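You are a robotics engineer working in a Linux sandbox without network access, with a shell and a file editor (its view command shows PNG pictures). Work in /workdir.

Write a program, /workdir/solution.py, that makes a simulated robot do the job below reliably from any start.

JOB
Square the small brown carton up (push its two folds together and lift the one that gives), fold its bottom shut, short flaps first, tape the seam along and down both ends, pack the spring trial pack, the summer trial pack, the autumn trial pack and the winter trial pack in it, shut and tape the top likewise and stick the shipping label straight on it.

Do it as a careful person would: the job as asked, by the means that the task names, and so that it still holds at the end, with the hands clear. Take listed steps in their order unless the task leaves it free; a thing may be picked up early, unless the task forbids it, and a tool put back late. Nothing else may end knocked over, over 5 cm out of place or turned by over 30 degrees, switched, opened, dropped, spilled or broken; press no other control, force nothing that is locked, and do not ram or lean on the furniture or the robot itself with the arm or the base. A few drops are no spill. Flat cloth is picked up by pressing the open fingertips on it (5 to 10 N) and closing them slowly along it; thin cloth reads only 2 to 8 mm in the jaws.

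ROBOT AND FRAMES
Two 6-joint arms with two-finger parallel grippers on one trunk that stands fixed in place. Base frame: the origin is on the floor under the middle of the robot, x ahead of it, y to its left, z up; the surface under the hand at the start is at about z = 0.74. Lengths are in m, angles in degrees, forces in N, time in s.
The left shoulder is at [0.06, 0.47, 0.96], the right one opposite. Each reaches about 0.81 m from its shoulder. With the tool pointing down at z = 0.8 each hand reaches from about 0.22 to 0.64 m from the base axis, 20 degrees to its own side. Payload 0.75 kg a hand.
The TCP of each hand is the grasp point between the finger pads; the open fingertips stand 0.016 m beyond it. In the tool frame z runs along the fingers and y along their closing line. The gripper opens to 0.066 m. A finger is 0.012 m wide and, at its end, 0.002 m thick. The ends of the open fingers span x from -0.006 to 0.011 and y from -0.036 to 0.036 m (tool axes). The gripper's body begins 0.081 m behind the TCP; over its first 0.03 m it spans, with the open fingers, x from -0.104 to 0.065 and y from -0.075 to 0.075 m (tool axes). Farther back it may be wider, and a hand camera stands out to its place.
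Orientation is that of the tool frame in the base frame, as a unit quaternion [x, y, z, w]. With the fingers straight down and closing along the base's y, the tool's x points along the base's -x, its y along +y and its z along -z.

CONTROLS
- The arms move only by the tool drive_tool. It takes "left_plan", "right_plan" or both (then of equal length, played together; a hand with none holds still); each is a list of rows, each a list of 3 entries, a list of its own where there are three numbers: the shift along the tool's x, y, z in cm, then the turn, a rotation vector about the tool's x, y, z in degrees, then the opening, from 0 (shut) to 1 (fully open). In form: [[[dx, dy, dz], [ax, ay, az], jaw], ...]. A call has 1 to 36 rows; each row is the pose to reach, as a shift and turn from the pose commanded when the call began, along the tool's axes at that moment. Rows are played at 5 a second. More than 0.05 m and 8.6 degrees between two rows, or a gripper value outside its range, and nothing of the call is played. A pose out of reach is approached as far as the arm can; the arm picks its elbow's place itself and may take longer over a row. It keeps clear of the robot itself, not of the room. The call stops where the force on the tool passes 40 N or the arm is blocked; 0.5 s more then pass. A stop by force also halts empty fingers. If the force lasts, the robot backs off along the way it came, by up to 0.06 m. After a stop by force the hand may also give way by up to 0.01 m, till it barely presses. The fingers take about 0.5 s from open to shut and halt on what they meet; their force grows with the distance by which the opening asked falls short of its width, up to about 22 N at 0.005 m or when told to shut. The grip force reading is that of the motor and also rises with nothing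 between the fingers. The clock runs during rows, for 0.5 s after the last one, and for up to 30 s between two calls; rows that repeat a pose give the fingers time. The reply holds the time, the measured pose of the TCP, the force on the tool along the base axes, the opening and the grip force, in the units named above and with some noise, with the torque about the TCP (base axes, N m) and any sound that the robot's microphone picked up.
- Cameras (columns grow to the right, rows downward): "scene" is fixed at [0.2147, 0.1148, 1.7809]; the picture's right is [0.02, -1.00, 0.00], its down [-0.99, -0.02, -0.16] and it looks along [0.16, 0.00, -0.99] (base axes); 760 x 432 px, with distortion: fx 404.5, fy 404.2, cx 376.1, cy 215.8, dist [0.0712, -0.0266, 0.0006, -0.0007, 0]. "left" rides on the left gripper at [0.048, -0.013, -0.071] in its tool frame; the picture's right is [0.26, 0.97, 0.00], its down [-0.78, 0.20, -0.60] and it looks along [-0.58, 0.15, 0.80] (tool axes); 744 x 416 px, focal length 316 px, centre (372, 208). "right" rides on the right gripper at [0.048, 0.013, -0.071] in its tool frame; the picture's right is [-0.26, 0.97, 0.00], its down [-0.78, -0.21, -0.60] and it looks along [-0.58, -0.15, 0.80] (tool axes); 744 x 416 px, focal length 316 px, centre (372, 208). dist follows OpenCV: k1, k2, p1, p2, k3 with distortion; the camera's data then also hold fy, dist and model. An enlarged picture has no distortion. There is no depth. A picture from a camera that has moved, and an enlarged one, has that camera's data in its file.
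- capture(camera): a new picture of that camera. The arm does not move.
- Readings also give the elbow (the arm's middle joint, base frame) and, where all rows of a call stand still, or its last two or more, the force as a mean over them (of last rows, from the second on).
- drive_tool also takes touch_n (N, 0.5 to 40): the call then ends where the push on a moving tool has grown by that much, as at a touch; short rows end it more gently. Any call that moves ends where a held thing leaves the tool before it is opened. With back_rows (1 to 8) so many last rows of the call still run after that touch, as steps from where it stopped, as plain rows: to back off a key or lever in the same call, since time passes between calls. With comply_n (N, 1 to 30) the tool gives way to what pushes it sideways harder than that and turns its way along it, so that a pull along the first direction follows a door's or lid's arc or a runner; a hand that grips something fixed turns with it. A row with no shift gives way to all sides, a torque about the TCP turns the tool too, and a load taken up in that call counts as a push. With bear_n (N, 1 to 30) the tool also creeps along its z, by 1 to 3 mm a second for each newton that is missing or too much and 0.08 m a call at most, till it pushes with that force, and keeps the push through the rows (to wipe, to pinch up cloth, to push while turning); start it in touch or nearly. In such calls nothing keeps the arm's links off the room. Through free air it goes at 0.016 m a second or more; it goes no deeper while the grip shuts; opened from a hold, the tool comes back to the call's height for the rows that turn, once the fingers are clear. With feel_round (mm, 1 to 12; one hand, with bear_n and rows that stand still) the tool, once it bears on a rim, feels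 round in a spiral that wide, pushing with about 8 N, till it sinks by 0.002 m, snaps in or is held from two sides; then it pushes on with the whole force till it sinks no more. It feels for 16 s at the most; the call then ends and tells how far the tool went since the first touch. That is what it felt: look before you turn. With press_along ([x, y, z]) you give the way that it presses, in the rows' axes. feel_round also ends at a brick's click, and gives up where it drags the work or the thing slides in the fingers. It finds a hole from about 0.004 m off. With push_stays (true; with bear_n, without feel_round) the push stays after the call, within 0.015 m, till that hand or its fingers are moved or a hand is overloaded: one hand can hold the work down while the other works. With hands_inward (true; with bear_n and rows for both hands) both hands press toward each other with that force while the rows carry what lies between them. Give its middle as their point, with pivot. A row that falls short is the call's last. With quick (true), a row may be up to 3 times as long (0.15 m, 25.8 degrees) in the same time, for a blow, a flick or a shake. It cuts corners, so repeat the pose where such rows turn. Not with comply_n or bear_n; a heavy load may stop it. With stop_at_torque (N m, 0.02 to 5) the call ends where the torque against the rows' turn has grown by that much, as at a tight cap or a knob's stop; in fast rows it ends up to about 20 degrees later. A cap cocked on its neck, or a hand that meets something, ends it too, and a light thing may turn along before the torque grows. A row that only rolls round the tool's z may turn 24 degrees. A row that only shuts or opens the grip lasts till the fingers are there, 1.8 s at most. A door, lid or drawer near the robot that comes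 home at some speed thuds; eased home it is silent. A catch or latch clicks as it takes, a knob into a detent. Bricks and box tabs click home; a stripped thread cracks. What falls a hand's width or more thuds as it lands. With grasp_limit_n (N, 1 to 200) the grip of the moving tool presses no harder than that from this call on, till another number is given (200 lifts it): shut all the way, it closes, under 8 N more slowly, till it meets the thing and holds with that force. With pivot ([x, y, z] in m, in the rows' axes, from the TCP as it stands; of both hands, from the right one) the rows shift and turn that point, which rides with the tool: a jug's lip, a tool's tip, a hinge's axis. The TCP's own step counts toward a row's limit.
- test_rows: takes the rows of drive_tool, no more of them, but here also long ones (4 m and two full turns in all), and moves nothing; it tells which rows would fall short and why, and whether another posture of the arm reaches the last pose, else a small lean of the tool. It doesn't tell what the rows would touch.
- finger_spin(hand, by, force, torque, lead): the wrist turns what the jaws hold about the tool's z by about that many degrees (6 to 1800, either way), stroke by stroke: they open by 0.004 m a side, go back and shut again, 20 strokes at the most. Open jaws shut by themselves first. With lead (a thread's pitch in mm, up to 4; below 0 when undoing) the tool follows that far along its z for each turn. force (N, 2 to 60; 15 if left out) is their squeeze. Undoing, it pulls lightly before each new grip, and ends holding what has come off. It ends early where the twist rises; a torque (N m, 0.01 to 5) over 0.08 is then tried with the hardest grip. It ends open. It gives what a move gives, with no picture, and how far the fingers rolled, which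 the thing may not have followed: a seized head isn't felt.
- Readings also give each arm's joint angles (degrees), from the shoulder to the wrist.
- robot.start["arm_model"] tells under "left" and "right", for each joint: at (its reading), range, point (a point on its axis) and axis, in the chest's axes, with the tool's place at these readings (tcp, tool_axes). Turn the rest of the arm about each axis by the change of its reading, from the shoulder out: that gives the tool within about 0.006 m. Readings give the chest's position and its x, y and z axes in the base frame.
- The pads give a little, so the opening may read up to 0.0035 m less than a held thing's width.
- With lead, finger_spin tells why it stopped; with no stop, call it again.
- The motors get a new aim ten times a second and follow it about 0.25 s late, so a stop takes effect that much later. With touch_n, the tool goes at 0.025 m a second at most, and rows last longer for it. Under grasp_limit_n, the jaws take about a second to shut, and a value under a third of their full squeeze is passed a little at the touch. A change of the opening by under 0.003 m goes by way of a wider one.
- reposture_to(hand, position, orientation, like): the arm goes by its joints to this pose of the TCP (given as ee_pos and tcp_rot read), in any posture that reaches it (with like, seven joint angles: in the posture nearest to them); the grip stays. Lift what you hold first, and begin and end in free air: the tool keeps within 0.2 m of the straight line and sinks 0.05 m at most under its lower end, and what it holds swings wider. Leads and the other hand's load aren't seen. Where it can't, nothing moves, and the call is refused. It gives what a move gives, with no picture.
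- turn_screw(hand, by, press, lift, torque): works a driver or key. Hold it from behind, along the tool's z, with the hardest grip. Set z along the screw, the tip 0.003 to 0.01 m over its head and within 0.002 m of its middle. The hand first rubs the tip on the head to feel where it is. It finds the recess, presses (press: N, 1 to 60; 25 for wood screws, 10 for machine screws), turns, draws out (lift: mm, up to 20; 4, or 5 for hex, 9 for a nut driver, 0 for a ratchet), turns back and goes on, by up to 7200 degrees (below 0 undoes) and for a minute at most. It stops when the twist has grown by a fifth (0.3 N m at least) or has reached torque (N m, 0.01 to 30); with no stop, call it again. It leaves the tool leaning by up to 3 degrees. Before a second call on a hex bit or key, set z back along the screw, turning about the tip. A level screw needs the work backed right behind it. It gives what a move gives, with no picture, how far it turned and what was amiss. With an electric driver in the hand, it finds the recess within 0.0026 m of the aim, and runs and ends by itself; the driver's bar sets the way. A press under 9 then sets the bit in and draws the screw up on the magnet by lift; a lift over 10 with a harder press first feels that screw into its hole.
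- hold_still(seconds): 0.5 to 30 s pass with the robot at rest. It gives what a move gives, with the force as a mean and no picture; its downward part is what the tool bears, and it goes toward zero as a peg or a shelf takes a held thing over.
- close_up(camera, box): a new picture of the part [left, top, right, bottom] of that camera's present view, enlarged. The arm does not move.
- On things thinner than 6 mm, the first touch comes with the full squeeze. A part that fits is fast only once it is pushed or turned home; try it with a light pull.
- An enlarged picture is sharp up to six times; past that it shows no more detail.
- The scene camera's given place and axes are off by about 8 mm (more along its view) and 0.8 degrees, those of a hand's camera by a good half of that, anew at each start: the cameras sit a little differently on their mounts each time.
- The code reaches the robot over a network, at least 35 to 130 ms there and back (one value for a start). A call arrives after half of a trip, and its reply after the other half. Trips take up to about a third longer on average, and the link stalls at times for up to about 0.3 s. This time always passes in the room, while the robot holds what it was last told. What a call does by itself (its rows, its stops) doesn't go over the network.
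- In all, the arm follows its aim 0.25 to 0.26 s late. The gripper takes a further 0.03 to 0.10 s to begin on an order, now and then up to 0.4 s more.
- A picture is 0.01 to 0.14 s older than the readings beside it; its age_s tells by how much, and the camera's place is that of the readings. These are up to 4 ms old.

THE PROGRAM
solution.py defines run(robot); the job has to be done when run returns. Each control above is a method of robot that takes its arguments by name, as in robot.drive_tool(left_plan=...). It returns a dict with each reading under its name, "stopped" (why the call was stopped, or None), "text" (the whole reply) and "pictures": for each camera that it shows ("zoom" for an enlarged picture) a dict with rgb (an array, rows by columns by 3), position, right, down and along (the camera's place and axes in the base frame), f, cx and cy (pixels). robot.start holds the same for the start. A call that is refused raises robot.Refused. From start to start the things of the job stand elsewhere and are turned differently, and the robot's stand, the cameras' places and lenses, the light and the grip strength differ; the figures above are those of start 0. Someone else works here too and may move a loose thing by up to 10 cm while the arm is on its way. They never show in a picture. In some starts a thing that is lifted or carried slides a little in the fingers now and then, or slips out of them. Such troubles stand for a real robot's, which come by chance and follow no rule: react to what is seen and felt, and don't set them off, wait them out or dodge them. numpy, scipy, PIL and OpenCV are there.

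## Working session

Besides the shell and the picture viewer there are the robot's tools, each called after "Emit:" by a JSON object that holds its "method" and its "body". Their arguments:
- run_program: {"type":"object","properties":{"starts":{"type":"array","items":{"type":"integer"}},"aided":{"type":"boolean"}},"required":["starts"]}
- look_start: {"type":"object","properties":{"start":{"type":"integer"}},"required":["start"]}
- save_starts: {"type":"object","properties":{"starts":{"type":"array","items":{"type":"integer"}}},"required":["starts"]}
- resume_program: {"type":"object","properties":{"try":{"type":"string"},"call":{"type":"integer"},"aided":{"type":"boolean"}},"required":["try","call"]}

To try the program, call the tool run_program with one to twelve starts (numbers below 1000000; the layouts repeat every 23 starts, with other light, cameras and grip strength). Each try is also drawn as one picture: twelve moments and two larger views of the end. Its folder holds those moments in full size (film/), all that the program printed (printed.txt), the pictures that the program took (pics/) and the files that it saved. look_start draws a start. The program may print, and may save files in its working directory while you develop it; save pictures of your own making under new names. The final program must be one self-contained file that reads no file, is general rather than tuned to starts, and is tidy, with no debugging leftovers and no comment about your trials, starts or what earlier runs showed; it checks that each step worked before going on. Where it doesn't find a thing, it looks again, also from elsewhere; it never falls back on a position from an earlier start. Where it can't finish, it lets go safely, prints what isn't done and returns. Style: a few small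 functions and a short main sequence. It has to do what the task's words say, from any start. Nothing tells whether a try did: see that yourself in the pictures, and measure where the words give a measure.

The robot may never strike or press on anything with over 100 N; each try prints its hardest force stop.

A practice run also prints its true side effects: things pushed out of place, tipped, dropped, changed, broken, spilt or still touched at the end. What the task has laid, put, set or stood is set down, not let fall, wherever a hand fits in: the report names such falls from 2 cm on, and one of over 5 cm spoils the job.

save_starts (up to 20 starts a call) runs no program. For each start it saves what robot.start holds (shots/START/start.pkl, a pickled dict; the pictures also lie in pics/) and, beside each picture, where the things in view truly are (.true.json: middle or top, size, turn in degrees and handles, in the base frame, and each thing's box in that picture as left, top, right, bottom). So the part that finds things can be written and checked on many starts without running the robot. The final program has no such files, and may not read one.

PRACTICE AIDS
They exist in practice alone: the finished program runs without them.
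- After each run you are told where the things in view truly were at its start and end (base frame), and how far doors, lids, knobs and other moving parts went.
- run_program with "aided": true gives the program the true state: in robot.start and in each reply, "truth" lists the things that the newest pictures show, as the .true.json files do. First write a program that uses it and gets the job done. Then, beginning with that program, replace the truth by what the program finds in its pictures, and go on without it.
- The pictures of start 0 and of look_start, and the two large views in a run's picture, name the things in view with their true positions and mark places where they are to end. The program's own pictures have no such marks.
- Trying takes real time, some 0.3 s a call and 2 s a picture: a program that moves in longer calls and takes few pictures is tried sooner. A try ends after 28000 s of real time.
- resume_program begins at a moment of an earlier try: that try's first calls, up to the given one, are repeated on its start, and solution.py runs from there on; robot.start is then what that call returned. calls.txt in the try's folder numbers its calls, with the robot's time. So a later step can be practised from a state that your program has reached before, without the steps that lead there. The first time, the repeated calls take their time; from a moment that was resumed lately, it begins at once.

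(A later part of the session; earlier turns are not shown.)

```bash
cd /workdir; sed -n 420,770p src/job.py
```

```text
    def grip(side, M, back=0.0, jaw=0.0):
        lean = np.interp(eye.edge, [0.27, 0.32], [62, 76])
        return M @ finger([mirror(side) * 0.11, -0.092, 0.012], 90 + 12 * mirror(side), lean) @ shift(0, 0, -back), jaw

    M = approach(rig, lambda M: middle(lifted(M, -0.076)), middle(), lambda s, M: grip(s, lifted(M, 0.1), 0.07)[0])
    both(rig, grip, (lifted(M, 0.01), 0.045, 1.0))
    both(rig, grip, (lifted(M, 0.005), 0, 1.0), step=0.012)
    rig.move(0.0, 0.0)
    foot = FLAP + HEIGHT / 2
    goal = shift(0, -0.018, foot) @ site(eye, *FOLDING) @ turn(Z, -3)
    swing = [lifted(T, TABLE + 0.03 + foot * sind(a) + WIDTH / 2 * cosd(a) - T[2, 3]) @ turn(X, -a)
             for T, a in zip(between(M, goal, 1, 1, 6), range(15, 91, 15))]
    both(rig, grip, (lifted(M, 0.04),), *[(T,) for T in swing], step=0.015, angle=5)
    both(rig, grip, (lifted(goal, 0.003) @ turn(X, -90),), step=0.008)
    rig.move(1.0, 1.0)
    both(rig, grip, (lifted(goal, 0.04) @ turn(X, -90), 0.035, 1.0), step=0.015)
    park(rig)


# -------------------------------------------------------- moving the carton

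def bring(rig, eye, B, state, goal, reach=0.02, angle=7):
    """Pinch the carton by its end walls and shift it until it stands at the goal; returns where it stands."""
    full = B[2, 3] < UPSIDE_DOWN[2, 3] - 0.01 and state != OPEN
    squeeze, up = (0.02, 0.006) if full else (0.013, 0.015)

    def pinch(side, B, inset, up=0.0):
        lean, swing, roll = (42, np.interp(eye.edge, [0.26, 0.32], [15, 26]), 180) if side == "right" else (30, 0, 0)
        wall = [mirror(side) * (HINGE[0] + BOARD / 2 - inset), 0, 0]
        return B @ shift(0, 0, up - HEIGHT / 2) @ turn(X, swing) @ finger(wall, inward(side), lean, roll)

    B = eye.box(B, state)[0]
    goal = aim = lifted(site(eye, *goal), B[2, 3] - TABLE)
    for _ in range(3):
        if close(B, goal, reach, angle):
            return B
        B = approach(rig, lambda B: eye.box(B, state)[0], B, lambda s, B: pinch(s, B, -0.04, 0.11))
        both(rig, pinch, (B, -0.025))
        both(rig, pinch, (B, squeeze), step=0.008)
        both(rig, pinch, *[(T, squeeze, up) for T in [B] + between(B, aim, 1, 10)], (aim, squeeze), step=0.012, angle=5)
        both(rig, pinch, (aim, 0), (aim, -0.028), step=0.008)
        both(rig, pinch, (aim, -0.028, 0.1))
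        park(rig)
        B = eye.box(aim, state)[0]
        aim = shift(np.clip(goal[:3, 3] - B[:3, 3], -0.02, 0.02) / 2) @ goal
    if not close(B, goal, 2 * reach, 2 * angle):
        raise Failed("the carton has not followed the hands")
    return B


def turn_over(rig, eye):
    """Pinch the end walls between the shut fingertips, lift the carton and roll it onto its taped bottom."""
    def pinch(side, M, angle, inset=0.018):
        wall = [mirror(side) * (HINGE[0] + BOARD / 2 - inset), 0, 0]
        return M @ turn(X, -angle) @ finger(wall, inward(side), 90 - 38 * cosd(angle), 90 * mirror(side))

    B = bring(rig, eye, UPSIDE_DOWN, SHUT, FOLDING)
    B = approach(rig, lambda B: eye.box(B, SHUT)[0], B, lambda s, B: pinch(s, lifted(B, 0.044), 0, -0.045), 0.0)
    start, end = B @ shift(0, -0.003, -0.061), shift(-0.005, 0.035, 0.07) @ site(eye, *FOLDING)
    high = lifted(end, 0.105)
    both(rig, pinch, (start, 0, -0.025))
    both(rig, pinch, (start, 0), step=0.008)
    both(rig, pinch, (lifted(start, 0.025), 0), (high, 0), step=0.02)
    both(rig, pinch, *[(high, a) for a in np.linspace(0, 180, 27)[1:]], angle=8.5)
    both(rig, pinch, (lifted(end, 0.03), 180), step=0.02)
    both(rig, pinch, (end, 180), (end, 180, 0), (end, 180, -0.025), step=0.008)
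    both(rig, pinch, (lifted(end, 0.17), 180, -0.05))
    park(rig)


# ------------------------------------------------------------------- flaps

def edge_grip(side, B, angle, u=0.085, jaw=0.0):
    """A hand on its own end of a long flap that is folded by the angle: the left takes the far flap."""
    m = mirror(side)
    return B @ shift(0, -m * HINGE[1], 0) @ turn(X, -m * angle) @ finger([m * u, 0, 0.05], inward(side), 78, 180), jaw


def fold_short_flaps(rig, eye, B, give):
    """Push both short flaps down; the right hand, astride the near long flap, then rolls that over them."""
    def left(B, u, z, jaw=1.0):
        return B @ finger([-u, 0.03 - jaw * JAW / 2, z], 0, 55, 180), jaw

    def right(B, u, z, jaw=1.0, angle=0):
        return B @ shift(0, -HINGE[1], z) @ turn(X, -angle) @ finger([u, 0, 0.0003 * angle], 180, 48, 180), jaw

    def push(side, B, a, up=0.0, out=0.0):
        u, z = HINGE[0] + out - 0.04 * sind(a) + 0.004 * cosd(a), 0.04 * cosd(a) + 0.004 * sind(a) - 0.005
        return (left if side == "left" else right)(B, u, z + up)

    B = approach(rig, lambda B: eye.box(B, OPEN)[0], B, lambda s, B: push(s, B, 0, 0.09, 0.035)[0])
    both(rig, push, (B, 0, 0.01, 0.025))
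    both(rig, push, (B, 0, 0.008), (B, 25, 0.005), (B, 50), (B, 75, -0.002), (B, 90, -0.01), step=0.008); eye.note("short")
    rig.move([left(B, 0.07, -0.011, j) for j in (0.8, 0.6, 0.4, 0.2, 0, 0)] + [left(B, 0.066, -0.018 - give, 0)],
             [right(B, 0.073, -0.007 - give, j) for j in (0.85, 0.7, 0.55, 0.4, 0.25, 0.16)] + [right(B, 0.074, -0.012 - give, 0.16)], step=0.008)
    rig.go("right", right(B, 0.074, -0.015 - give, 0.16, 32), right(B, 0.074, -0.01 - give, 0.16, 50), 0.05, step=0.008, angle=5); eye.note("tucked")
    rig.go("left", left(B, 0.085, 0.015, 0), left(B, 0.14, 0.04, 0), step=0.015)
    return B, [right(B, 0.074, -0.012 - give, 0.12, 34), right(B, 0.074, -0.005, 0.16, 18), right(B, 0.08, 0.012, 0.4, 18)]


def fold_long_flaps(rig, eye, B, far, unroll):
    """Roll both long flaps down by their ends, so that their creases give."""
    def grips(side, *angles):
        return [edge_grip(side, B, a) for a in angles]

    rig.go("left", edge_grip("left", B, far, 0.145, 0.8), step=0.015)
    rig.go("left", edge_grip("left", B, far, jaw=0.8), 0.0, step=0.012)
    if not 0.001 < rig.width("left") < 0.012:
        raise Failed("the far long flap is not between the fingers")
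    rig.go("left", *grips("left", *np.linspace(far, 42, 5)[1:]), step=0.008, angle=6)
    rig.move(grips("left", 50, 55), unroll + [edge_grip("right", B, 18, 0.088, 0.55), 0.0], step=0.012); eye.note("out")
    rig.move(grips("left", 55, 55, 55, 65, 75, 88), grips("right", 20, 35, 50, 62, 74, 88), step=0.008, angle=6); eye.note("near")
    both(rig, edge_grip, (B, 65), (B, 42), (B, 40, 0.085, 0.35), (B, 40, 0.145, 0.35), step=0.012)
    rig.move(**{s: (lifted(edge_grip(s, B, 20, 0.15)[0], 0.05), 1.0) for s in SIDES})
    park(rig)


def fold_flaps(rig, eye, B):
    """Fold the flaps that are on top, the short ones first; the long ones spring back halfway and hold them."""
    B = bring(rig, eye, B, OPEN, FOLDING, 0.05, 14)
    far = eye.box(B, OPEN)[1]["far"]
    B, unroll = fold_short_flaps(rig, eye, B, 0.006 if B[2, 3] > UPRIGHT[2, 3] + 0.01 else 0.0)
    fold_long_flaps(rig, eye, B, far, unroll)
    flaps = eye.box(B, FOLDED)[1]
    if min(flaps["left"], flaps["right"]) < 75 or min(flaps["near"], flaps["far"]) < 28:
        raise Failed("the flaps have not stayed folded")


# -------------------------------------------------------------------- tape

def gun_grip(G):
    """The pose and posture that take the gun's handle, turned a little where that keeps the wrist off its limits."""
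    options = []
    for by in range(-20, 21, 4):
        T = turn(Z, by, apply(G, HANDLE)) @ G @ holding(42)
        for near in ([0, 0, 90, 50, -30, 130], [0, 0, 90, 130, 30, 50]):
            q = [np.array(near, float)]
            for h in (0, 0.04, 0.08, 0.12):
                q.append(joints("right", lifted(T, h), q[-1]) if q[-1] is not None else None)
            if q[-1] is not None and q[1][3] > 0 and q[1][5] > -10:
                options.append((min(20, *[min(margin(p), abs(p[4])) for p in q[1:]]) - 0.4 * abs(by), T, q[3]))
    if not options:
        raise Failed("the tape gun is out of reach")
    return max(options, key=lambda o: o[0])[1:]


def holding(droop):
    """The tool's pose in the gun's frame."""
    return tool(HANDLE, [sind(droop), 0, -cosd(droop)], x=X)


class Gun:
    """The tape gun in the right hand, steered by its roller in the carton's frame."""

    def __init__(self, rig, eye, B):
        self.rig, self.B, self.off = rig, B, np.zeros(3)
        self.roller = apply(inv(holding(45)), ROLLER)
        G = eye.gun()
        for _ in range(4):
            T, q = gun_grip(G)
            rig.repose("right", lifted(T, 0.08), q)
            G, before = eye.gun_by_hand(G), G
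            if close(G, before, 0.025, 10):
                break
        self.rest = turn(Z, heading(G[:3, 0]) - heading(before[:3, 0]), G[:3, 3]) @ shift(G[:3, 3] - before[:3, 3]) @ T
        settle(rig, "right", lifted(self.rest, 0.05))
        rig.go("right", lifted(rig.aim["right"], -0.05), step=0.012)
        rig.go("right", 0.0)
        if not 0.017 < rig.width("right") < 0.027:
            raise Failed("the tape gun's handle is not between the fingers")
        rig.load = "right", "the tape gun"
        rig.go("right", lifted(self.rest, 0.06), step=0.01)
        rig.go("right", lifted(self.rest, 0.2), step=0.02)
        self.posture = rig.angles("right")

    def put_back(self):
        rig, high = self.rig, lifted(self.rest, 0.2)
        rig.glide(right=(high, joints("right", high, self.posture)), rate=6)
        rig.go("right", lifted(self.rest, 0.04), step=0.02)
        rig.load = None
        rig.go("right", lifted(self.rest, -0.003), None, step=0.006)
        rig.go("right", 1.0)
        rig.go("right", lifted(self.rest, 0.12), step=0.015)
        T = finger(PARK["right"], 0, 10)
        rig.repose("right", T, posture("right", T))

    def pose(self, p, pitch):
        """The tool's pose that has the roller at p and the gun pitched forward by so many degrees."""
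        T = self.B @ turn(Y, pitch) @ tool([0, 0, 0], -Y, x=-Z) @ holding(45)
        return shift(apply(self.B, p) - apply(T, self.roller)) @ T

    def now(self):
        return apply(inv(self.B) @ self.rig.pose("right"), self.roller)

    def learn(self, axis, value):
        """The roller is known to be at this value along one of the carton's axes."""
        self.roller = self.roller + self.rig.pose("right")[:3, :3].T @ self.B[:3, axis] * (value - self.now()[axis])

    def to(self, u, z, pitch, press=(0, 0), tries=2, step=0.006):
        """Roll to a place on the seam's plane, aiming beyond it by press and correcting the sag in the other directions."""
        free = np.array([press[0] == 0, 1, press[1] == 0])
        for k in range(tries + 1):
            self.rig.go("right", self.pose(self.off + [u + press[0], 0, z + press[1]], pitch), step=step, angle=5)
            error = ([u, 0, z] - self.now()) * free
            if np.abs(error).max() > 0.04:
                raise Failed("the tape gun is caught")
            if np.abs(error).max() < 0.004 or k == tries:
                break
            self.off = np.clip(self.off + 0.8 * error, -0.025, 0.025)


def hold_shut(rig, eye, B):
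    """Press one long flap flat with each hand, then hold both with the left fingers astride the seam."""
    def press(side, B, v, z, jaw=0.0):
        m = mirror(side)
        return B @ (finger([0.03, -v, z], 165, 28, 180) if m > 0 else finger([-0.065, v, z], 0, 36)), jaw

    B = approach(rig, lambda B: eye.box(B, FOLDED)[0], B, lambda s, B: press(s, B, 0.05, 0.11)[0], 0.0)
    both(rig, press, (B, 0.05, 0.06))
    both(rig, press, (B, 0.048, 0.03), (B, 0.041, 0.01), (B, 0.039, 0.002), step=0.007)
    bear(rig, 17, left=-Z, right=-Z); eye.note("pressed")
    rig.go("left", press("left", B, 0.036, 0.02), *[press("left", B, 0.036 * (1 - j), 0.02, j) for j in (0.25, 0.5, 0.75, 1)],
           press("left", B, 0, -0.002, 1.0), step=0.008)
    bear(rig, 18, left=-Z)
    rig.go("right", press("right", B, 0.036, 0.01), press("right", B, 0.04, 0.09), step=0.015)
    park(rig, "right")
    B, flaps = eye.box(B, SHUT)
    if min(flaps["near"], flaps["far"]) < 80:
        raise Failed("the long flaps are not pressed flat")
    return B


def lay_tape(rig, eye, gun):
    """Roll the tape up the right end wall, along the seam and down the left end wall."""
    B, wall, top = gun.B, HINGE[0] + BOARD / 2 + 0.0115, 0.0135
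    gun.to(wall + 0.035, -0.058, 20, step=0.02); eye.note("beside", gun)
    gun.learn(1, eye.roll(B))
    gun.to(wall + 0.035, -0.058, 20)
    for u in np.arange(wall - 0.01, wall - 0.075, -0.007):
        gun.to(u + 0.036, -0.058, 20, (-0.036, 0), 0)
        if gun.now()[0] - u - gun.off[0] > 0.021:
            break
    else:
        raise Failed("the roller has not met the end wall")
    gun.learn(0, wall - 0.012); eye.note("wall", gun)
    press = (-0.036 - gun.off[0], 0)
    gun.to(wall, -0.025, 20, press, 1)
    for z in np.arange(-0.012, 0.05, 0.007):
        gun.to(wall, z, 20, press, 0); eye.note("climb", gun)
        if gun.now()[0] < wall - 0.023:
            break
    gun.learn(2, top + 0.005)
    gun.to(0.085, top, 10, (0, -0.022), 0); eye.note("top", gun)
    gun.to(0.01, top, -8, (0, -0.022), 1)
    gun.learn(2, top - 0.002); eye.note("half", gun)
    rig.go("left", lifted(rig.aim["left"], 0.07), step=0.008)
    aside = B @ finger([-0.03, 0.052, 0.015], -65, 50)
    rig.go("left", (lifted(aside, 0.025), 0.0))
    settle(rig, "left", aside)
    rig.go("left", lifted(rig.aim["left"], -0.042), step=0.006)
    gun.to(-0.105, top, -15, (0, -0.022), 1); eye.note("end", gun)
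    gun.to(-0.108, 0.022, -25, tries=0)
    gun.to(-0.14, 0.012, -60)
    gun.to(-0.135, -0.008, -60, tries=1)
    gun.to(-wall, -0.008, -60, (0.035, 0), 0); eye.note("far wall", gun)
    gun.to(-wall, -0.058, -60, (0.035, 0), 1); eye.note("down", gun)
    gun.to(-0.15, -0.055, -60, tries=0)
    gun.to(-0.16, 0.07, -45, tries=0, step=0.015)


def tape_seam(rig, eye, B):
    B = hold_shut(rig, eye, bring(rig, eye, B, FOLDED, TAPING, 0.018, 5))
    gun = Gun(rig, eye, B)
    try:
        T = gun.pose([0.17, 0, 0.05], 10)
        rig.glide(right=(T, joints("right", T, EASY)), rate=6)
        lay_tape(rig, eye, gun)
    finally:
        rig.go("left", lifted(rig.pose("left"), 0.08), step=0.012)
        park(rig, "left")
        if rig.load:
            u = gun.now()[0]
            gun.to(u + 0.02 * np.sign(u), 0.1, -20, tries=0, step=0.02)
            gun.to(0.17, 0.1, 0, tries=0, step=0.03)
            gun.put_back()
    if not eye.taped(B):
        raise Failed("the tape does not cover the seam and both ends")


# ------------------------------------------------------------------- label

def take_label(rig, eye):
    """Pinch the end of the label that stands out of the feeder and draw the label off."""
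    def pinch(L, x, z=0.0):
        return L @ finger([x - LABEL[0] / 2, 0, z], 0, 70, -90)

    L = eye.label()
    for _ in range(4):
        rig.fly(pinch(L, -0.05, 0.08), jaw=0.6)
        L, before = eye.label(L), L
        if close(L, before, 0.015, 6):
            break
    rig.go("left", pinch(L, -0.025))
    off = settle(rig, "left", pinch(L, -0.025))
    rig.go("left", off @ pinch(L, 0.018), 0.0, step=0.01); eye.note("pinched")
    rig.go("left", off @ pinch(L, -0.045, 0.015), off @ pinch(L, -0.1, 0.06), off @ pinch(L, -0.11, 0.16), step=0.01)


def stick_label(rig, eye):
    """Lay the label along the top, hold it down with the right hand while the left lets go, and rub it on."""
    B = eye.box(UPRIGHT, SHUT)[0]
    L = B @ shift(0, 0.028, BOARD / 2)

    def hold(x, z):
        return L @ finger([0.018 - LABEL[0] / 2 + x, 0, z], 0, 70, -90)

    def rub(x, y, z, jaw=0.6):
        return L @ finger([x, y, z], 180, 25, 180), jaw

    take_label(rig, eye)
    rig.fly(hold(0.02, 0.1))
    off = settle(rig, "left", hold(0.02, 0.085)); eye.note("hover")
    rig.go("left", off @ hold(0.02, 0.06), off @ hold(0.006, 0.03), off @ hold(0, 0.008), step=0.006); eye.note("laid")
    rig.fly(right=rub(0.035, 0, 0.08)[0], jaw=0.6)
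    rig.go("right", rub(0.035, 0, 0.02))
    rig.go("right", rub(0.035, 0, -0.012), rub(0.015, 0, -0.012), step=0.006); eye.note("held")
    rig.go("left", 0.2, off @ hold(-0.04, 0.006), step=0.005); eye.note("out")
    rig.go("left", off @ hold(-0.06, 0.1))
    park(rig, "left"); eye.note("alone")
    rig.go("right", rub(-0.055, 0, -0.012), rub(-0.055, 0, 0.025), step=0.008); eye.note("rubbed")
    rig.go("right", rub(0, 0, 0.08))
    park(rig, "right"); eye.note("end")


# --------------------------------------------------------------------- job

def steps():
    piles = {1: 0.0, -1: 0.0}
    return ([("making room", set_aside, name) for name in PACKS]
            + [("squaring the carton up", square_up), ("standing it on end", stand_on_end),
               ("folding the bottom", fold_flaps, UPSIDE_DOWN), ("taping the bottom", tape_seam, UPSIDE_DOWN),
               ("turning it over", turn_over), ("opening the top", spread_flap)]
            + [("packing the %s pack" % name, pack, name, piles) for name in PACKS]
            + [("folding the top", fold_flaps, UPRIGHT), ("taping the top", tape_seam, UPRIGHT), ("sticking the label on", stick_label)])
```

```bash
cd /workdir; cat src/dev.py src/aided.py; cat bx.sh d.sh l.sh
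```

```text
# ================= development only
import pickle, time, os, sys, json
np.set_printoptions(precision=4, suppress=True, linewidth=200)
LOG=open('log.txt','a') if os.path.basename(os.path.dirname(os.getcwd()))=='runs' else sys.stdout
def log(*a):
    print(*a,file=LOG); LOG.flush()
class Spy:
    def __init__(s,robot):
        s.g=None; s.r=robot; s.start=robot.start; s.Refused=robot.Refused; s.n=0; s.truth={}; s.note(robot.start); s.hist=[]
    def note(s,r):
        if 'truth' in r:
            s.now={t['name'].replace('small brown carton','C').strip():t for t in r['truth']}
            s.truth.update(s.now)
    def __getattr__(s,name):
        f=getattr(s.r,name)
        def call(**kw):
            if s.g is not None and s.n: snap(s.g,str(s.n))
            r=f(**kw); s.n+=1; s.note(r)
            s.hist.append((s.n,name,kw,{k:v for k,v in r.items() if k!='pictures'}))
            lines=[l for l in r['text'].split('\n') if not l.strip().startswith(('clock','left_','right_','chest','left j','right j','stops so far')) and l.strip() and 'times; it has' not in l]
            if (r.get('stopped') and 'as much as was asked' not in r['stopped']) or (not r.get('stopped') and lines and name not in('capture','close_up')): log('  #%d %s:'%(s.n,name),str(r.get('stopped') or '')[:90],'|',' / '.join(l[:200] for l in lines if l not in str(r.get('stopped')) and str(r.get('stopped')) not in l))
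            return r
        return call
Rig.warn=lambda s,side,worst,B,q: log('  LIMIT',side,round(worst,1),B[:3,3],q.round(0))
def show(g,h,tag=''):
    P=g.pose(h); A=g.aim[h]
    log(tag,h[0],'#%d t%.0f'%(g.robot.n,g.last['clock']),'p',P[:3,3],'e',((P-A)[:3,3]*1000).round(0),rotvec(P@inv(A)).round(1),'F',g.force(h),'M',g.last[h+'_moment'],'w',g.width(h),'q',g.angles(h).round(0))
def st(g,tag='',cap=False):
    if cap: g.look('scene')
    t=g.robot.now
    s=' '.join(''.join(w[0] for w in k.split()[1:])+'=%.0f'%v['now'] for k,v in sorted(t.items()) if 'now' in v and abs(v['now'])>=2 and k not in('C back wall','C right wall'))
    c=t.get('C')
    log(tag,'#%d'%g.robot.n,s,'|',(c['centre'],c['yaw'],c['tilt']) if c else None,'| F',g.force('left'),g.force('right'))
def project(pic,P):
    d=np.array(P,float)-pic['position']
    x=d@pic['right']/(d@pic['along']); y=d@pic['down']/(d@pic['along'])
    if 'dist' in pic:
        k1,k2,p1,p2,k3=pic['dist']; r2=x*x+y*y; s=1+k1*r2+k2*r2*r2+k3*r2**3
        x,y=x*s+2*p1*x*y+p2*(r2+2*x*x),y*s+p1*(r2+2*y*y)+2*p2*x*y
    return np.stack([pic['cx']+pic['f']*x,pic['cy']+pic.get('fy',pic['f'])*y],-1)
def peek(g,P,half=130,cam='scene'):
    pic=g.scene0 if cam=='scene' else g.look(cam)
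    u,v=project(pic,P); H,W=pic['rgb'].shape[:2]
    hw=half*(pic['f']/450 if cam=='scene' else 1); hh=hw*H/W
    u=np.clip(u,hw,W-hw); v=np.clip(v,hh,H-hh)
    return g.robot.close_up(camera=cam,box=[int(u-hw),int(v-hh),int(u+hw),int(v+hh)])
def snap(g,name,**extra):
    os.makedirs('ck',exist_ok=True)
    d={k:v for k,v in g.__dict__.items() if k not in('robot','scene0')}
    d['last']={k:v for k,v in d['last'].items() if k!='pictures'}
    pickle.dump((d,extra,g.robot.n,g.robot.truth,{k:(v if k!='rgb' else np.zeros(v.shape[:2]+(0,))) for k,v in g.scene0.items()}),open('ck/%s.pkl'%name,'wb'))
def checkpoint(g,name,**extra):
    snap(g,name,**extra); log('CK',name,'call',g.robot.n,'t',g.last['clock'])
def begin(robot,run=None,name=None):
    spy=Spy(robot)
    if run is None:
        g=Rig(spy); g.scene0=robot.start.get('pictures',{}).get('scene') or g.look('scene'); spy.g=g; return g,{}
    import glob
    d,extra,n,truth,scene0=pickle.load(open(glob.glob('/workdir/runs/%s*/ck/%s.pkl'%(run if isinstance(run,str) else '%03d_'%run,name))[0],'rb')); g=Rig.__new__(Rig); g.__dict__.update(d); g.robot=spy; spy.n=n; spy.truth={**truth,**spy.truth}
    g.scene0=scene0; spy.g=g; log('resumed at',n,'clock',g.last['clock'],robot.start.get('clock'))
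    return g,extra
def CF(g):
    t=g.robot.truth
    if 'C' in g.robot.now or 'C inside' not in g.robot.now:
        c=t['C']; return shift(c['centre'][0],c['centre'][1],0.74)@turn(Z,c['yaw'])
    c=t['C inside']; return shift(c['top'][0],c['top'][1],0.74)@turn(Z,c['yaw'])@shift(0,0.045,0)
def touch(g,h,d=(0,0,-0.05),n=6):
    return not g.go(h,shift(d)@g.aim[h],step=0.004,touch_n=n)
def watch(side,P,frm,d=0.25):
    """pose from which the hand's camera looks at P from the direction frm"""
    s=mirror(side); al=unit([-0.58,-0.15*s,0.80]); dn=unit([-0.78,-0.21*s,-0.60])
    cam=tool([0.048,0.013*s,-0.071],al,y=dn); frm=unit(frm)
    return tool(np.array(P)+d*frm,-frm,y=Z)@inv(cam)
def wall(g):
    t=g.robot.now
    for k in('C left wall','C right wall'):
        if k in t: return t[k]['now']
    if 'C back wall' in t: return 180-t['C back wall']['now']
    t=g.robot.truth
    return t['C left wall']['now']

def variant(options):
    import fcntl
    with open('/workdir/tmp/counter','a+') as f:
        fcntl.flock(f,fcntl.LOCK_EX); f.seek(0); n=len(f.read()); f.write('x')
    v=options[n%len(options)]; log('VARIANT',v,time.strftime('%H:%M:%S')); return v
ROLLER=np.array([0.106,-0.060,0])
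def gun_at(p,travel,phi):
    travel=unit(travel); down=-Z
    G=np.eye(4); G[:3,0]=cosd(phi)*down+sind(phi)*travel; G[:3,1]=sind(phi)*down-cosd(phi)*travel; G[:3,2]=np.cross(travel,down)
    G[:3,3]=np.array(p)-G[:3,:3]@ROLLER; return G
NAMES=('spring','summer','autumn','winter')
def TP(g,name):
    t=g.robot.truth[name]; return place(t['centre'][0],t['centre'][1],t['yaw'])
def clear_packs(g):
    for n in NAMES:
        g.look('scene') if n=='spring' else None
        P=TP(g,n+' trial pack'); o=outline(P,PACK,2)
        if o[:,1].min()<0.18 and o[:,0].min()<0.55:
            grip=take_pack(g,P); show(g,'left',n)
            if grip is None: log('MISSED',n); g.go('left',1.0); g.go('left',lifted(g.aim['left'],0.1)); continue
            S=free_spot([(TP(g,m+' trial pack'),PACK) for m in NAMES if m!=n]+[(TP(g,'label feeder'),[0.12,0.20])],grip)
            set_pack(g,S@grip); g.look('scene'); g.robot.truth[n+' trial pack']={'centre':S[:3,3],'yaw':heading(S[:3,0])}; log(n,'to',S[:2,3],heading(S[:3,0]),g.robot.now.get(n+' trial pack',{}).get('centre'))
def dump(g,*keys):
    for k,v in sorted(g.robot.now.items()):
        if k.startswith(keys or 'C'): log('   ',k,{a:b for a,b in v.items() if a not in('name','box','moves','shut_open','handles','size')})
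def stroke(g,side,ways,q=None):
    A=g.aim[side]; q=g.angles(side); w=99
    for B in ways:
        m,q=follow(side,between(A,B,0.02,5),q); w=min(w,m); A=B
    return w,q
def BF(g):
    t=g.robot.now
    if 'C' in t:
        c=t['C']; up=c['centre'][2]>0.83
        return place(c['centre'][0],c['centre'][1],c['yaw'],0.917 if up else 0.845)@shift(0,0.0768 if up else -0.0768,0)
    t=t.get('C inside') or g.robot.truth['C inside']
    return place(t['top'][0],t['top'][1],t['yaw'],0.917 if t['top'][2]>0.88 else 0.845)
class Dry:
    """kinematic stand-in for the robot"""
    Refused=Exception; n=0
    def __init__(s,aim=None,q=None):
        s.aim=aim or {h:finger(PARK[h],0,10) for h in SIDES}; s.q=q or {h:joints(h,s.aim[h],np.array([0,0,90,0,60,0.])) for h in SIDES}
        s.w={h:0.066 for h in SIDES}; s.t=0; s.verbose=False; s.start=s.reply()
    def reply(s):
        r={'clock':s.t,'text':'','stopped':None,'pictures':{'scene':{'rgb':np.zeros((432,760,3)),'position':np.array([.2,0,1.8]),'right':-Y,'down':-X,'along':-Z,'f':400,'cx':380,'cy':216}}}
        for h in SIDES:
            r.update({h+'_ee_pos':s.aim[h][:3,3].tolist(),h+'_tcp_rot':Rotation.from_matrix(s.aim[h][:3,:3]).as_quat().tolist(),h+'_joint angles':np.insert(s.q[h],2,0).tolist(),h+'_gripper_width':s.w[h],h+'_ft_force':[0,0,0],h+'_moment':[0,0,0]})
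        return r
    def drive_tool(s,**kw):
        out=''
        for h in SIDES:
            rows=kw.get(h+'_plan')
            if not rows: continue
            n=len(rows)
            A=s.aim[h]; worst=99; fast=0; low=99
            for d,a,j in rows:
                T=A@twist([*(np.array(d)/100),*a]); q=joints(h,T,s.q[h]); worst=min(worst,margin(q))
                if q is not None: fast=max(fast,np.abs(q-s.q[h]).max()); s.q[h]=q; low=min(low,q[2])
            s.aim[h]=T; s.w[h]=j*JAW
            out+=' %s m%.0f f%.0f e%.0f %s'%(h[0],worst,fast,low,s.q[h].round(0).astype(int))
        s.t+=n/5+0.5; print('  dry t%.0f'%s.t,out); return s.reply()
    def reposture_to(s,hand,position,orientation,like):
        T=shift(position); T[:3,:3]=Rotation.from_quat(orientation).as_matrix(); s.aim[hand]=T; s.q[hand]=joints(hand,T,np.delete(like,2)); print('  repose',hand,s.q[hand].round(0)); return s.reply()
    def capture(s,**k): return s.reply()
    close_up=hold_still=capture
def dry(): return Rig(Dry())
def GF(g):
    t=g.robot.truth['red tape gun']; return place(t['centre'][0],t['centre'][1],t['yaw'],0.769)@shift(0.036,0.008,0)
def hold(beta): return tool([-0.078,-0.024,0],[sind(beta),0,-cosd(beta)],x=X)
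def gunlog(g):
    t=g.robot.now.get('red tape gun'); return t and (t['centre'],t['yaw'],t['tilt'],t['handles'])
def gun_true(g):
    t=g.robot.truth['red tape gun']; c=np.array(t['centre']); d=np.array(t['handles'][0])-c
    y=(g.pose('right')@inv(hold(45)))[:3,1]
    A=tool(c,d,y=y); R=tool([-0.036,-0.008,0],[-0.0943,-0.0167,0],y=Y)
    return A@inv(R)
def roller(g,B):
    G=inv(B)@gun_true(g); return 'roller',apply(G,ROLLER),'phi %.0f side %.0f'%(heading([-G[2,0],-G[0,0]]),np.degrees(np.arcsin(G[2,2])))
class TrueEye:
    """aided stand-in for the eye: takes the same pictures, answers from the truth"""
    def __init__(s,g):
        s.g=g; s.n=0; s.last=None; os.makedirs('data',exist_ok=True)
    @property
    def edge(s):
        if not hasattr(s.g,'edge'):
            pic=s.g.look('scene'); xs=np.arange(0.12,0.42,0.002); ys=np.arange(0.05,0.45,0.004)
            uv=project(pic,np.stack([*np.meshgrid(xs,ys,indexing='ij'),np.full((len(xs),len(ys)),0.74)],-1)).astype(np.float32)
            b=np.median(cv2.remap(np.ascontiguousarray(pic['rgb']),uv[...,0],uv[...,1],cv2.INTER_LINEAR).astype(float).sum(2),1); s.g.edge=xs[np.argmax(b[3:]-b[:-3])+1]; log('edge',s.g.edge)
        return s.g.edge
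    def keep(s,tag,pic,**k):
        g=s.g; p=dict(pic); p['rgb']=cv2.imencode('.png',pic['rgb'])[1]
        pickle.dump(dict(tag=tag,pic=p,now=g.robot.now,truth=dict(g.robot.truth),last={a:b for a,b in g.last.items() if a not in('pictures','truth')},aim=g.aim,**k),open('data/%04d_%s.pkl'%(g.robot.n,tag),'wb'))
    def zoom(s,tag,P,half=135,**k): s.keep(tag,peek(s.g,P,half)['pictures']['zoom'],**k)
    def scene(s,tag):
        if s.last!=s.g.robot.n: s.keep(tag,s.g.look('scene')); s.last=s.g.robot.n
    def pack(s,name):
        if not isinstance(s.last,tuple) or s.last[1]!=s.g.robot.n: s.scene('scene')
        t=s.g.robot.truth[name+' trial pack']
        if t['tilt']>20: log('TILTED',t)
        return TP(s.g,name+' trial pack'),PACK
    def pack_by_hand(s,name,P,size):
        s.keep('handpack',s.g.look('left'),name=name,guess=P)
        if name+' trial pack' not in s.g.robot.now: s.scene('scene')
        Q=TP(s.g,name+' trial pack'); return Q
    def packed(s,name):
        if 'packing' not in s.g.task: return False
        B=s.box(UPRIGHT,OPEN)[0]; p=apply(inv(B),s.g.robot.truth[name+' trial pack']['centre'])
        if abs(p[0])<0.11 and abs(p[1])<0.07:
            if name in s.g.task: log(name,'in at',p.round(3),s.g.robot.truth[name+' trial pack']['tilt'])
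            return True
    def flat(s,C=None): return s.tube(C)[0]
    def tube(s,C=None):
        if C is None: s.scene('scene')
        s.zoom('tube',apply(CF(s.g),[0.05,0,0.04]),165); C=CF(s.g); a=wall(s.g); log('  tube',C[:2,3].round(3),round(heading(C[:3,0])),round(a)); return C,a
    def flaps(s):
        t=s.g.robot.now; up=BF(s.g)[2,3]>0.88; w='bottom' if up else 'top'
        names=dict(left='left',right='right',near='front' if up else 'back',far='back' if up else 'front')
        return {k:s.g.robot.truth.get('C %s %s flap'%(n,w),{}).get('now',0) for k,n in names.items()}
    def box(s,B,state):
        if s.last==('box',s.g.robot.n): return BF(s.g),s.flaps()
        c=s.g.robot.truth.get('C') or s.g.robot.truth['C inside']
        s.zoom('box',(BF(s.g)[:3,3] if c.get('tilt',0)>45 else B[:3,3]),state=state,guess=B); s.last=('box',s.g.robot.n)
        B2=BF(s.g); f=s.flaps(); c=s.g.robot.now.get('C',{}); log('  box #%d'%s.g.robot.n,state,B2[:3,3].round(3),round(heading(B2[:3,0])),{k[0]:round(v) for k,v in f.items()},'wall',round(wall(s.g)),'tilt',c.get('tilt'))
        if abs(B2[2,3]-B[2,3])>0.01 or abs(c.get('tilt',90)-90)>8 or wall(s.g)<65: raise Failed('the carton does not stand as it should')
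        return B2,f
    def gun(s):
        s.scene('scene'); s.zoom('gun',GF(s.g)[:3,3],90); log('  gun',gunlog(s.g)); return GF(s.g)
    def gun_by_hand(s,G):
        s.keep('handgun',s.g.look('right'),guess=G); return GF(s.g)
    def roll(s,B):
        s.zoom('roll',apply(B,[0.1,0,0]),110,B=B); s.keep('leftroll',s.g.look('left'),B=B); return apply(inv(B)@gun_true(s.g),ROLLER)[1]
    def taped(s,B):
        B,f=s.box(B,SHUT)
        return min(f['near'],f['far'])>85
    def label(s,L=None):
        if 'label' not in s.g.task and hasattr(s,'L'): return s.L
        s.scene('scene'); t=s.g.robot.truth['shipping label']; s.zoom('label',t['centre'],80); s.last=s.g.robot.n
        t=s.g.robot.truth['shipping label']; s.L=place(t['centre'][0],t['centre'][1],t['yaw']+90,t['centre'][2]); return s.L
    def note(s,tag,gun=None):
        g=s.g; t=g.robot.truth
        s.zoom('note',apply(CF(g),[0.03,0,0.06]) if not isinstance(tag,str) else BF(g)[:3,3],135,note=tag); F=[g.force(h).round(0).astype(int) for h in SIDES]
        if not isinstance(tag,str): log('   ',tag,round(wall(g)),CF(g)[:2,3].round(3),round(heading(CF(g)[:3,0])),*F); return
        B=BF(g); x=''
        if gun: x=' '.join(map(str,[*[np.round(v,3) if not isinstance(v,str) else v for v in roller(g,B)[1:]],'read',gun.now().round(3),'off',gun.off.round(3)]))
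        elif tag in('pinched','hover','laid','held','alone','rubbed','end') or tag=='out' and 'label' in g.task:
            l=t['shipping label']; x='label %s %s %s'%(apply(inv(B),l['centre']).round(3),round(wrap(l['yaw']+90-heading(B[:3,0]))),l['tilt'])
        log('   ',tag,'#%d'%g.robot.n,B[:2,3].round(3),round(heading(B[:3,0])),[round(v) for v in s.flaps().values()],*F,x)
def job(robot,run=None,ck=None,stop=None,Eye=TrueEye,tries=2):
    g,x=begin(robot,run,ck); eye=Eye(g); todo=steps(); first=x.get('k',0)
    for t in todo:
        if t[1] is pack and 'piles' in x: t[3].update(x['piles'])
    if not run: park(g)
    for k,(what,step,*a) in list(enumerate(todo))[first:stop]:
        g.task=what; checkpoint(g,'s%d'%k,k=k,piles=todo[10][3]); log('==',k,what)
        try: persist(g,eye,step,*a,tries=tries)
        except Failed as e: log('GAVE UP',what,e); return
    checkpoint(g,'s%d'%(k+1),k=k+1,piles=todo[10][3]); log('FINISHED',g.last['clock'])
def print(*a,**k):
    import builtins; builtins.print(*a,**k)
    if not k and LOG is not sys.stdout: log('PRINT',*a)
#!/bin/bash
# build with an extra experiment file: bx.sh file 'call'
cd /workdir; rm -f tmp/counter; cat src/core.py src/things.py src/rig.py $(ls src/eye.py 2>/dev/null) src/job.py src/dev.py src/aided.py $1 > solution.py; printf "def run(robot):\n    $2\n" >> solution.py; python3 -m py_compile solution.py && date
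#!/bin/bash
cd /workdir; cat src/core.py src/things.py src/rig.py $(ls src/eye.py 2>/dev/null) src/job.py src/dev.py > tmp/dry.py; echo "$1" >> tmp/dry.py; python3 tmp/dry.py
#!/bin/bash
# logs and montage of the last K runs:  K=1 N=60 M=12 l.sh [pattern] [cols] [width]
cd /workdir; date; rm -f tmp/a.png; F=""
for R in $(ls -d runs/* | sort -V | tail -${K:-1}); do echo "== $R"; cat $R/log.txt | grep -v 'stops so far: [0-9]*, the hardest at [0-9]* N$' | cut -c1-${W:-220} | tail -${N:-60}
F="$F $(ls $R/pics/*.png 2>/dev/null | grep -v /000_ | grep -E "${1:-zoom}" | tail -${M:-12})"; done
[ -n "$(echo $F)" ] && python3 tmp/mont.py tmp/a.png ${2:-3} ${3:-500} $F; true
```

```bash
cd /workdir; ls -d runs/083*; cat tmp/hist.py; for r in runs/083_start2 runs/083_start9; do [ -d $r ] && { echo $r; sed -n '/== 4/,$p' $r/log.txt | cut -c1-170 | head -40; }; done
```

```text
runs/083_start1
runs/083_start10
runs/083_start11
runs/083_start14
runs/083_start20
runs/083_start8
import pickle,sys,glob,numpy as np
from scipy.spatial.transform import Rotation as R
np.set_printoptions(precision=3,suppress=True,linewidth=200)
run,side,a,b=sys.argv[1],sys.argv[2],int(sys.argv[3]),int(sys.argv[4])
for n in range(a,b+1):
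    try: d=pickle.load(open(glob.glob('runs/%s*/ck/%d.pkl'%(run,n))[0],'rb'))[0]
    except Exception as e: continue
    l=d['last']
    for h in (['left','right'] if side=='b' else ['left' if side=='l' else 'right']):
        A=d['aim'][h]; p=np.array(l[h+'_ee_pos']); Rm=R.from_quat(l[h+'_tcp_rot']).as_matrix()
        print(n,h[0],'t%.0f'%l['clock'],p,'e',((p-A[:3,3])*1000).round(0),R.from_matrix(Rm@A[:3,:3].T).as_rotvec(degrees=True).round(0),'F',np.round(l[h+'_ft_force']),'w%.3f'%l[h+'_gripper_width'],np.round(np.delete(l[h+'_joint angles'],2)).astype(int),(l['stopped'] or '')[:40])
```

```bash
cd /workdir; for r in runs/083_start1 runs/083_start20; do echo $r; sed -n '/== 4/,$p' $r/log.txt | cut -c1-150 | head -24; done; grep -n "CK s4" runs/083_*/log.txt
```

```text
runs/083_start1
== 4 squaring the carton up
  tube [ 0.471 -0.083] -66 2
  tube [ 0.471 -0.083] -66 2
  tube [ 0.471 -0.083] -66 2
  tube [ 0.418 -0.061] -88 2
  tube [ 0.418 -0.061] -88 2
{'left': np.float64(0.0012569367395109943), 'right': np.float64(0.0007946579041286927)}
PRINT square up: a finger has slipped over its fold
  tube [ 0.423 -0.019] -90 2
  tube [ 0.423 -0.019] -90 2
  tube [ 0.423 -0.019] -90 2
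  tube [ 0.416 -0.047] -94 2
  tube [ 0.416 -0.047] -94 2
{'left': np.float64(0.0016575050178943007), 'right': np.float64(0.0008855102171546614)}
PRINT square up: a finger has slipped over its fold
GAVE UP squaring the carton up a finger has slipped over its fold
runs/083_start20
== 4 squaring the carton up
  tube [ 0.4   -0.045] -90 2
  tube [ 0.4   -0.045] -90 2
  tube [ 0.4   -0.045] -90 2
{'left': np.float64(0.0002615607774877349), 'right': np.float64(0.0016836214870793453)}
PRINT square up: a finger has slipped over its fold
  tube [ 0.405 -0.003] -93 2
  tube [ 0.405 -0.003] -93 2
  tube [ 0.405 -0.003] -93 2
  tube [ 0.387 -0.05 ] -93 2
  tube [ 0.387 -0.05 ] -93 2
{'left': np.float64(0.000156962303593855), 'right': np.float64(0.0016953524254167407)}
PRINT square up: a finger has slipped over its fold
GAVE UP squaring the carton up a finger has slipped over its fold
runs/083_start1/log.txt:10:CK s4 call 34 t 54.3
runs/083_start10/log.txt:10:CK s4 call 19 t 29.8
runs/083_start11/log.txt:10:CK s4 call 34 t 55.3
runs/083_start14/log.txt:10:CK s4 call 36 t 56.5
runs/083_start20/log.txt:10:CK s4 call 20 t 29.3
runs/083_start8/log.txt:10:CK s4 call 34 t 53.2
```

```bash
cd /workdir; python3 tmp/hist.py 083_start20 b 23 42; python3 tmp/hist.py 083_start1 l 48 62
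```

```text
23 l t29 [0.267 0.431 1.03 ] e [-1.  1. -6.] [ 0.  0. -0.] F [ 0.  1. -2.] w0.066 [ 13 -35 128  -2  78  13] 
23 r t29 [ 0.264 -0.43   1.036] e [-4. -0.  0.] [1. 0. 0.] F [ 1.  1. -0.] w0.066 [ 12 -36 127  -1  79  12] 
24 l t34 [0.399 0.072 0.87 ] e [-1.  3. -0.] [ 1. -0. -0.] F [-3.  2.  1.] w0.000 [42 28 92 32 44 20] 
24 r t34 [ 0.395 -0.331  0.858] e [-5.  0.  2.] [0. 0. 0.] F [-3. -1.  1.] w0.000 [ 18  12 117  11  50  11] 
25 l t34 [0.399 0.072 0.87 ] e [-1.  3. -0.] [ 1. -0. -0.] F [-3.  2.  1.] w0.000 [42 28 92 32 44 20] 
25 r t34 [ 0.395 -0.331  0.858] e [-5.  0.  2.] [0. 0. 0.] F [-3. -1.  1.] w0.000 [ 18  12 117  11  50  11] 
26 l t36 [0.403 0.068 0.783] e [ 3. -0.  5.] [ 0. -0. -0.] F [1. 0. 2.] w0.066 [42 39 93 41 34  9] 
26 r t36 [ 0.399 -0.329  0.769] e [-2.  2.  5.] [ 1. -0. -0.] F [ 0. -0.  2.] w0.000 [ 18  24 119  14  34   6] 
27 l t37 [0.398 0.072 0.771] e [ 3. -1.  4.] [ 0. -1. -0.] F [ 1. -0.  2.] w0.066 [42 39 95 44 32  6] 
27 r t37 [ 0.396 -0.33   0.764] e [1. 3. 6.] [ 1. -0. -0.] F [1. 0. 2.] w0.000 [ 18  25 120  15  33   6] 
28 l t38 [0.398 0.073 0.771] e [ 8. -5. 15.] [-1. -1.  1.] F [-1.  3. 17.] w0.065 [41 39 96 47 31  3] 
28 r t38 [ 0.39  -0.331  0.758] e [-0.  4.  5.] [ 1. -0.  0.] F [ 1. -0.  2.] w0.000 [ 18  25 121  16  32   5] 
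29 l t39 [0.398 0.073 0.771] e [ 6. -3.  9.] [-1. -1.  1.] F [-2.  0.  8.] w0.065 [41 39 96 46 31  4] 
29 r t39 [ 0.39  -0.331  0.758] e [4. 5. 9.] [ 1. -1. -0.] F [ 0. -3. 15.] w0.000 [ 18  25 122  16  31   4] 
30 l t40 [0.398 0.073 0.771] e [ 8. -4. 13.] [-1. -1.  1.] F [-1.  3. 15.] w0.065 [41 39 96 47 31  4] 
30 r t40 [ 0.39  -0.331  0.757] e [3. 5. 7.] [ 1. -1. -0.] F [-0. -2. 13.] w0.000 [ 18  25 122  16  31   4] 
31 l t41 [0.398 0.073 0.771] e [ 6. -3. 10.] [-1. -1.  1.] F [-3.  3. 10.] w0.065 [41 39 96 46 31  4] 
31 r t41 [ 0.39  -0.331  0.757] e [2. 4. 7.] [ 1. -1. -0.] F [-2. -2. 14.] w0.000 [ 18  25 122  16  31   4] 
32 l t43 [0.401 0.059 0.771] e [1. 3. 2.] [0. 0. 0.] F [-2.  1.  2.] w0.066 [42 41 92 41 34 10] 
32 r t43 [ 0.397 -0.317  0.761] e [-3.  3.  3.] [0. 0. 0.] F [-1. -1.  2.] w0.000 [ 20  26 118  14  34   8] 
33 l t44 [0.401 0.06  0.771] e [ 1.  3. -1.] [0. 0. 0.] F [-3.  2.  2.] w0.066 [42 41 92 41 33 10] 
33 r t44 [ 0.397 -0.316  0.761] e [-3.  3.  3.] [0. 0. 0.] F [-2. -1.  2.] w0.000 [ 20  26 118  14  34   8] 
34 l t45 [0.401 0.06  0.771] e [ 1.  3. -4.] [ 1. -0.  0.] F [-0.  1. -0.] w0.066 [42 41 92 41 33 10] 
34 r t45 [ 0.397 -0.316  0.761] e [-3.  3.  2.] [0. 0. 0.] F [-1.  0.  0.] w0.000 [ 20  26 118  14  34   8] 
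35 l t46 [0.401 0.06  0.771] e [ 1.  3. -6.] [ 1. -0.  0.] F [ 0. -1. -0.] w0.066 [42 41 92 41 34 11] 
35 r t46 [ 0.397 -0.316  0.762] e [-3.  3.  2.] [0. 0. 0.] F [-1. -0. -0.] w0.000 [ 20  26 118  14  34   8] 
36 l t46 [0.401 0.06  0.77 ] e [ 1.  4. -9.] [1. 0. 0.] F [ 0.  1. -1.] w0.066 [42 41 92 40 34 11] 
36 r t46 [ 0.397 -0.316  0.762] e [-3.  3.  2.] [0. 0. 0.] F [-1. -1.  0.] w0.000 [ 20  26 118  14  34   8] 
37 l t47 [0.4   0.061 0.771] e [  0.   4. -12.] [1. 0. 0.] F [-1.  0. -3.] w0.066 [42 41 92 40 34 12] 
37 r t47 [ 0.397 -0.316  0.762] e [-3.  3.  2.] [0. 0. 0.] F [-0. -1.  0.] w0.000 [ 20  26 118  14  34   8] 
38 l t50 [0.374 0.021 0.781] e [-0.  4. -5.] [1. 0. 0.] F [-2.  2. -0.] w0.066 [48 41 89 36 34 20] 
38 r t50 [ 0.39  -0.28   0.765] e [-3.  1.  2.] [ 0.  0. -0.] F [-3. -2.  1.] w0.000 [ 26  26 117  14  34  15] 
39 l t51 [0.375 0.022 0.781] e [1. 1. 0.] [ 0. -0. -0.] F [-3.  3.  1.] w0.066 [48 41 89 36 34 21] 
39 r t51 [ 0.387 -0.278  0.765] e [-3.  2. -0.] [ 0.  0. -0.] F [ 1. -1. -2.] w0.017 [ 26  26 117  14  34  15] 
40 l t53 [0.375 0.046 0.814] e [  0.   1. -11.] [ 1.  0. -0.] F [ 2. -4. -3.] w0.066 [46 35 93 34 37 21] 
40 r t53 [ 0.384 -0.285  0.81 ] e [-6.  2. -5.] [0. 1. 0.] F [ 1.  1. -2.] w0.017 [ 25  19 117  13  42  16] 
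41 l t57 [0.376 0.045 1.015] e [  2.  -0. -15.] [ 2.  1. -0.] F [ 1. -1. -2.] w0.066 [46 21 74 22 66 41] 
41 r t57 [ 0.387 -0.286  1.024] e [-3.  1. -6.] [0. 1. 0.] F [ 1.  0. -2.] w0.017 [25  2 96  8 81 24] 
42 l t60 [0.268 0.428 1.036] e [ 1. -2.  1.] [-0. -0.  0.] F [3. 0. 1.] w0.066 [ 13 -35 126  -2  78  14] 
42 r t60 [ 0.265 -0.428  1.036] e [-3.  2.  1.] [1. 0. 0.] F [3. 1. 2.] w0.066 [ 12 -35 126  -1  79  12] 
48 l t66 [0.359 0.044 0.771] e [  7.   6. -11.] [ 1. -1.  0.] F [ 2. -2.  0.] w0.066 [49 37 99 40 24 21] 
49 l t66 [0.359 0.044 0.771] e [  6.   6. -14.] [ 1. -1.  0.] F [ 3. -2. -3.] w0.066 [49 37 99 40 24 21] 
50 l t68 [0.342 0.013 0.783] e [ 6.  8. -6.] [ 1. -1.  0.] F [-2.  4.  1.] w0.066 [53 37 96 34 25 30] 
51 l t70 [0.346 0.016 0.78 ] e [ 4.  3. -3.] [ 1. -1. -0.] F [-3.  2.  2.] w0.066 [53 38 95 32 24 31] 
52 l t71 [0.343 0.04  0.812] e [  5.   3. -15.] [ 1. -1. -0.] F [ 2. -4. -3.] w0.066 [ 52  31 100  30  27  32] 
53 l t76 [0.341 0.04  1.012] e [  2.   3. -18.] [ 2. -0.  0.] F [ 1. -1. -2.] w0.066 [52 15 84 15 58 52] 
54 l t79 [0.268 0.429 1.032] e [ 1. -1. -4.] [-0. -1.  0.] F [ 3. -0.  1.] w0.066 [ 13 -36 128  -2  77  14] 
55 l t79 [0.268 0.429 1.032] e [ 1. -1. -4.] [-0. -1.  0.] F [ 3. -0.  1.] w0.066 [ 13 -36 128  -2  77  14] 
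56 l t79 [0.268 0.429 1.032] e [ 1. -1. -4.] [-0. -1.  0.] F [ 3. -0.  1.] w0.066 [ 13 -36 128  -2  77  14] 
57 l t79 [0.268 0.429 1.032] e [ 1. -1. -4.] [-0. -1.  0.] F [ 3. -0.  1.] w0.066 [ 13 -36 128  -2  77  14] 
58 l t79 [0.268 0.429 1.032] e [ 1. -1. -4.] [-0. -1.  0.] F [ 3. -0.  1.] w0.066 [ 13 -36 128  -2  77  14] 
59 l t84 [0.364 0.015 0.863] e [ 2.  6. -3.] [ 1. -1.  0.] F [-2.  4.  1.] w0.000 [58 30 88 -8 37 13] 
60 l t84 [0.364 0.015 0.863] e [ 2.  6. -3.] [ 1. -1.  0.] F [-2.  4.  1.] w0.000 [58 30 88 -8 37 13] 
61 l t85 [0.369 0.013 0.775] e [7. 4. 0.] [ 1. -1.  0.] F [-0.  1.  1.] w0.000 [ 58  40  90 -11  25  16] 
62 l t86 [0.369 0.014 0.769] e [10. -2.  7.] [-0. -2. -0.] F [-2.  2. 14.] w0.000 [ 58  41  92 -12  22  18] 
```

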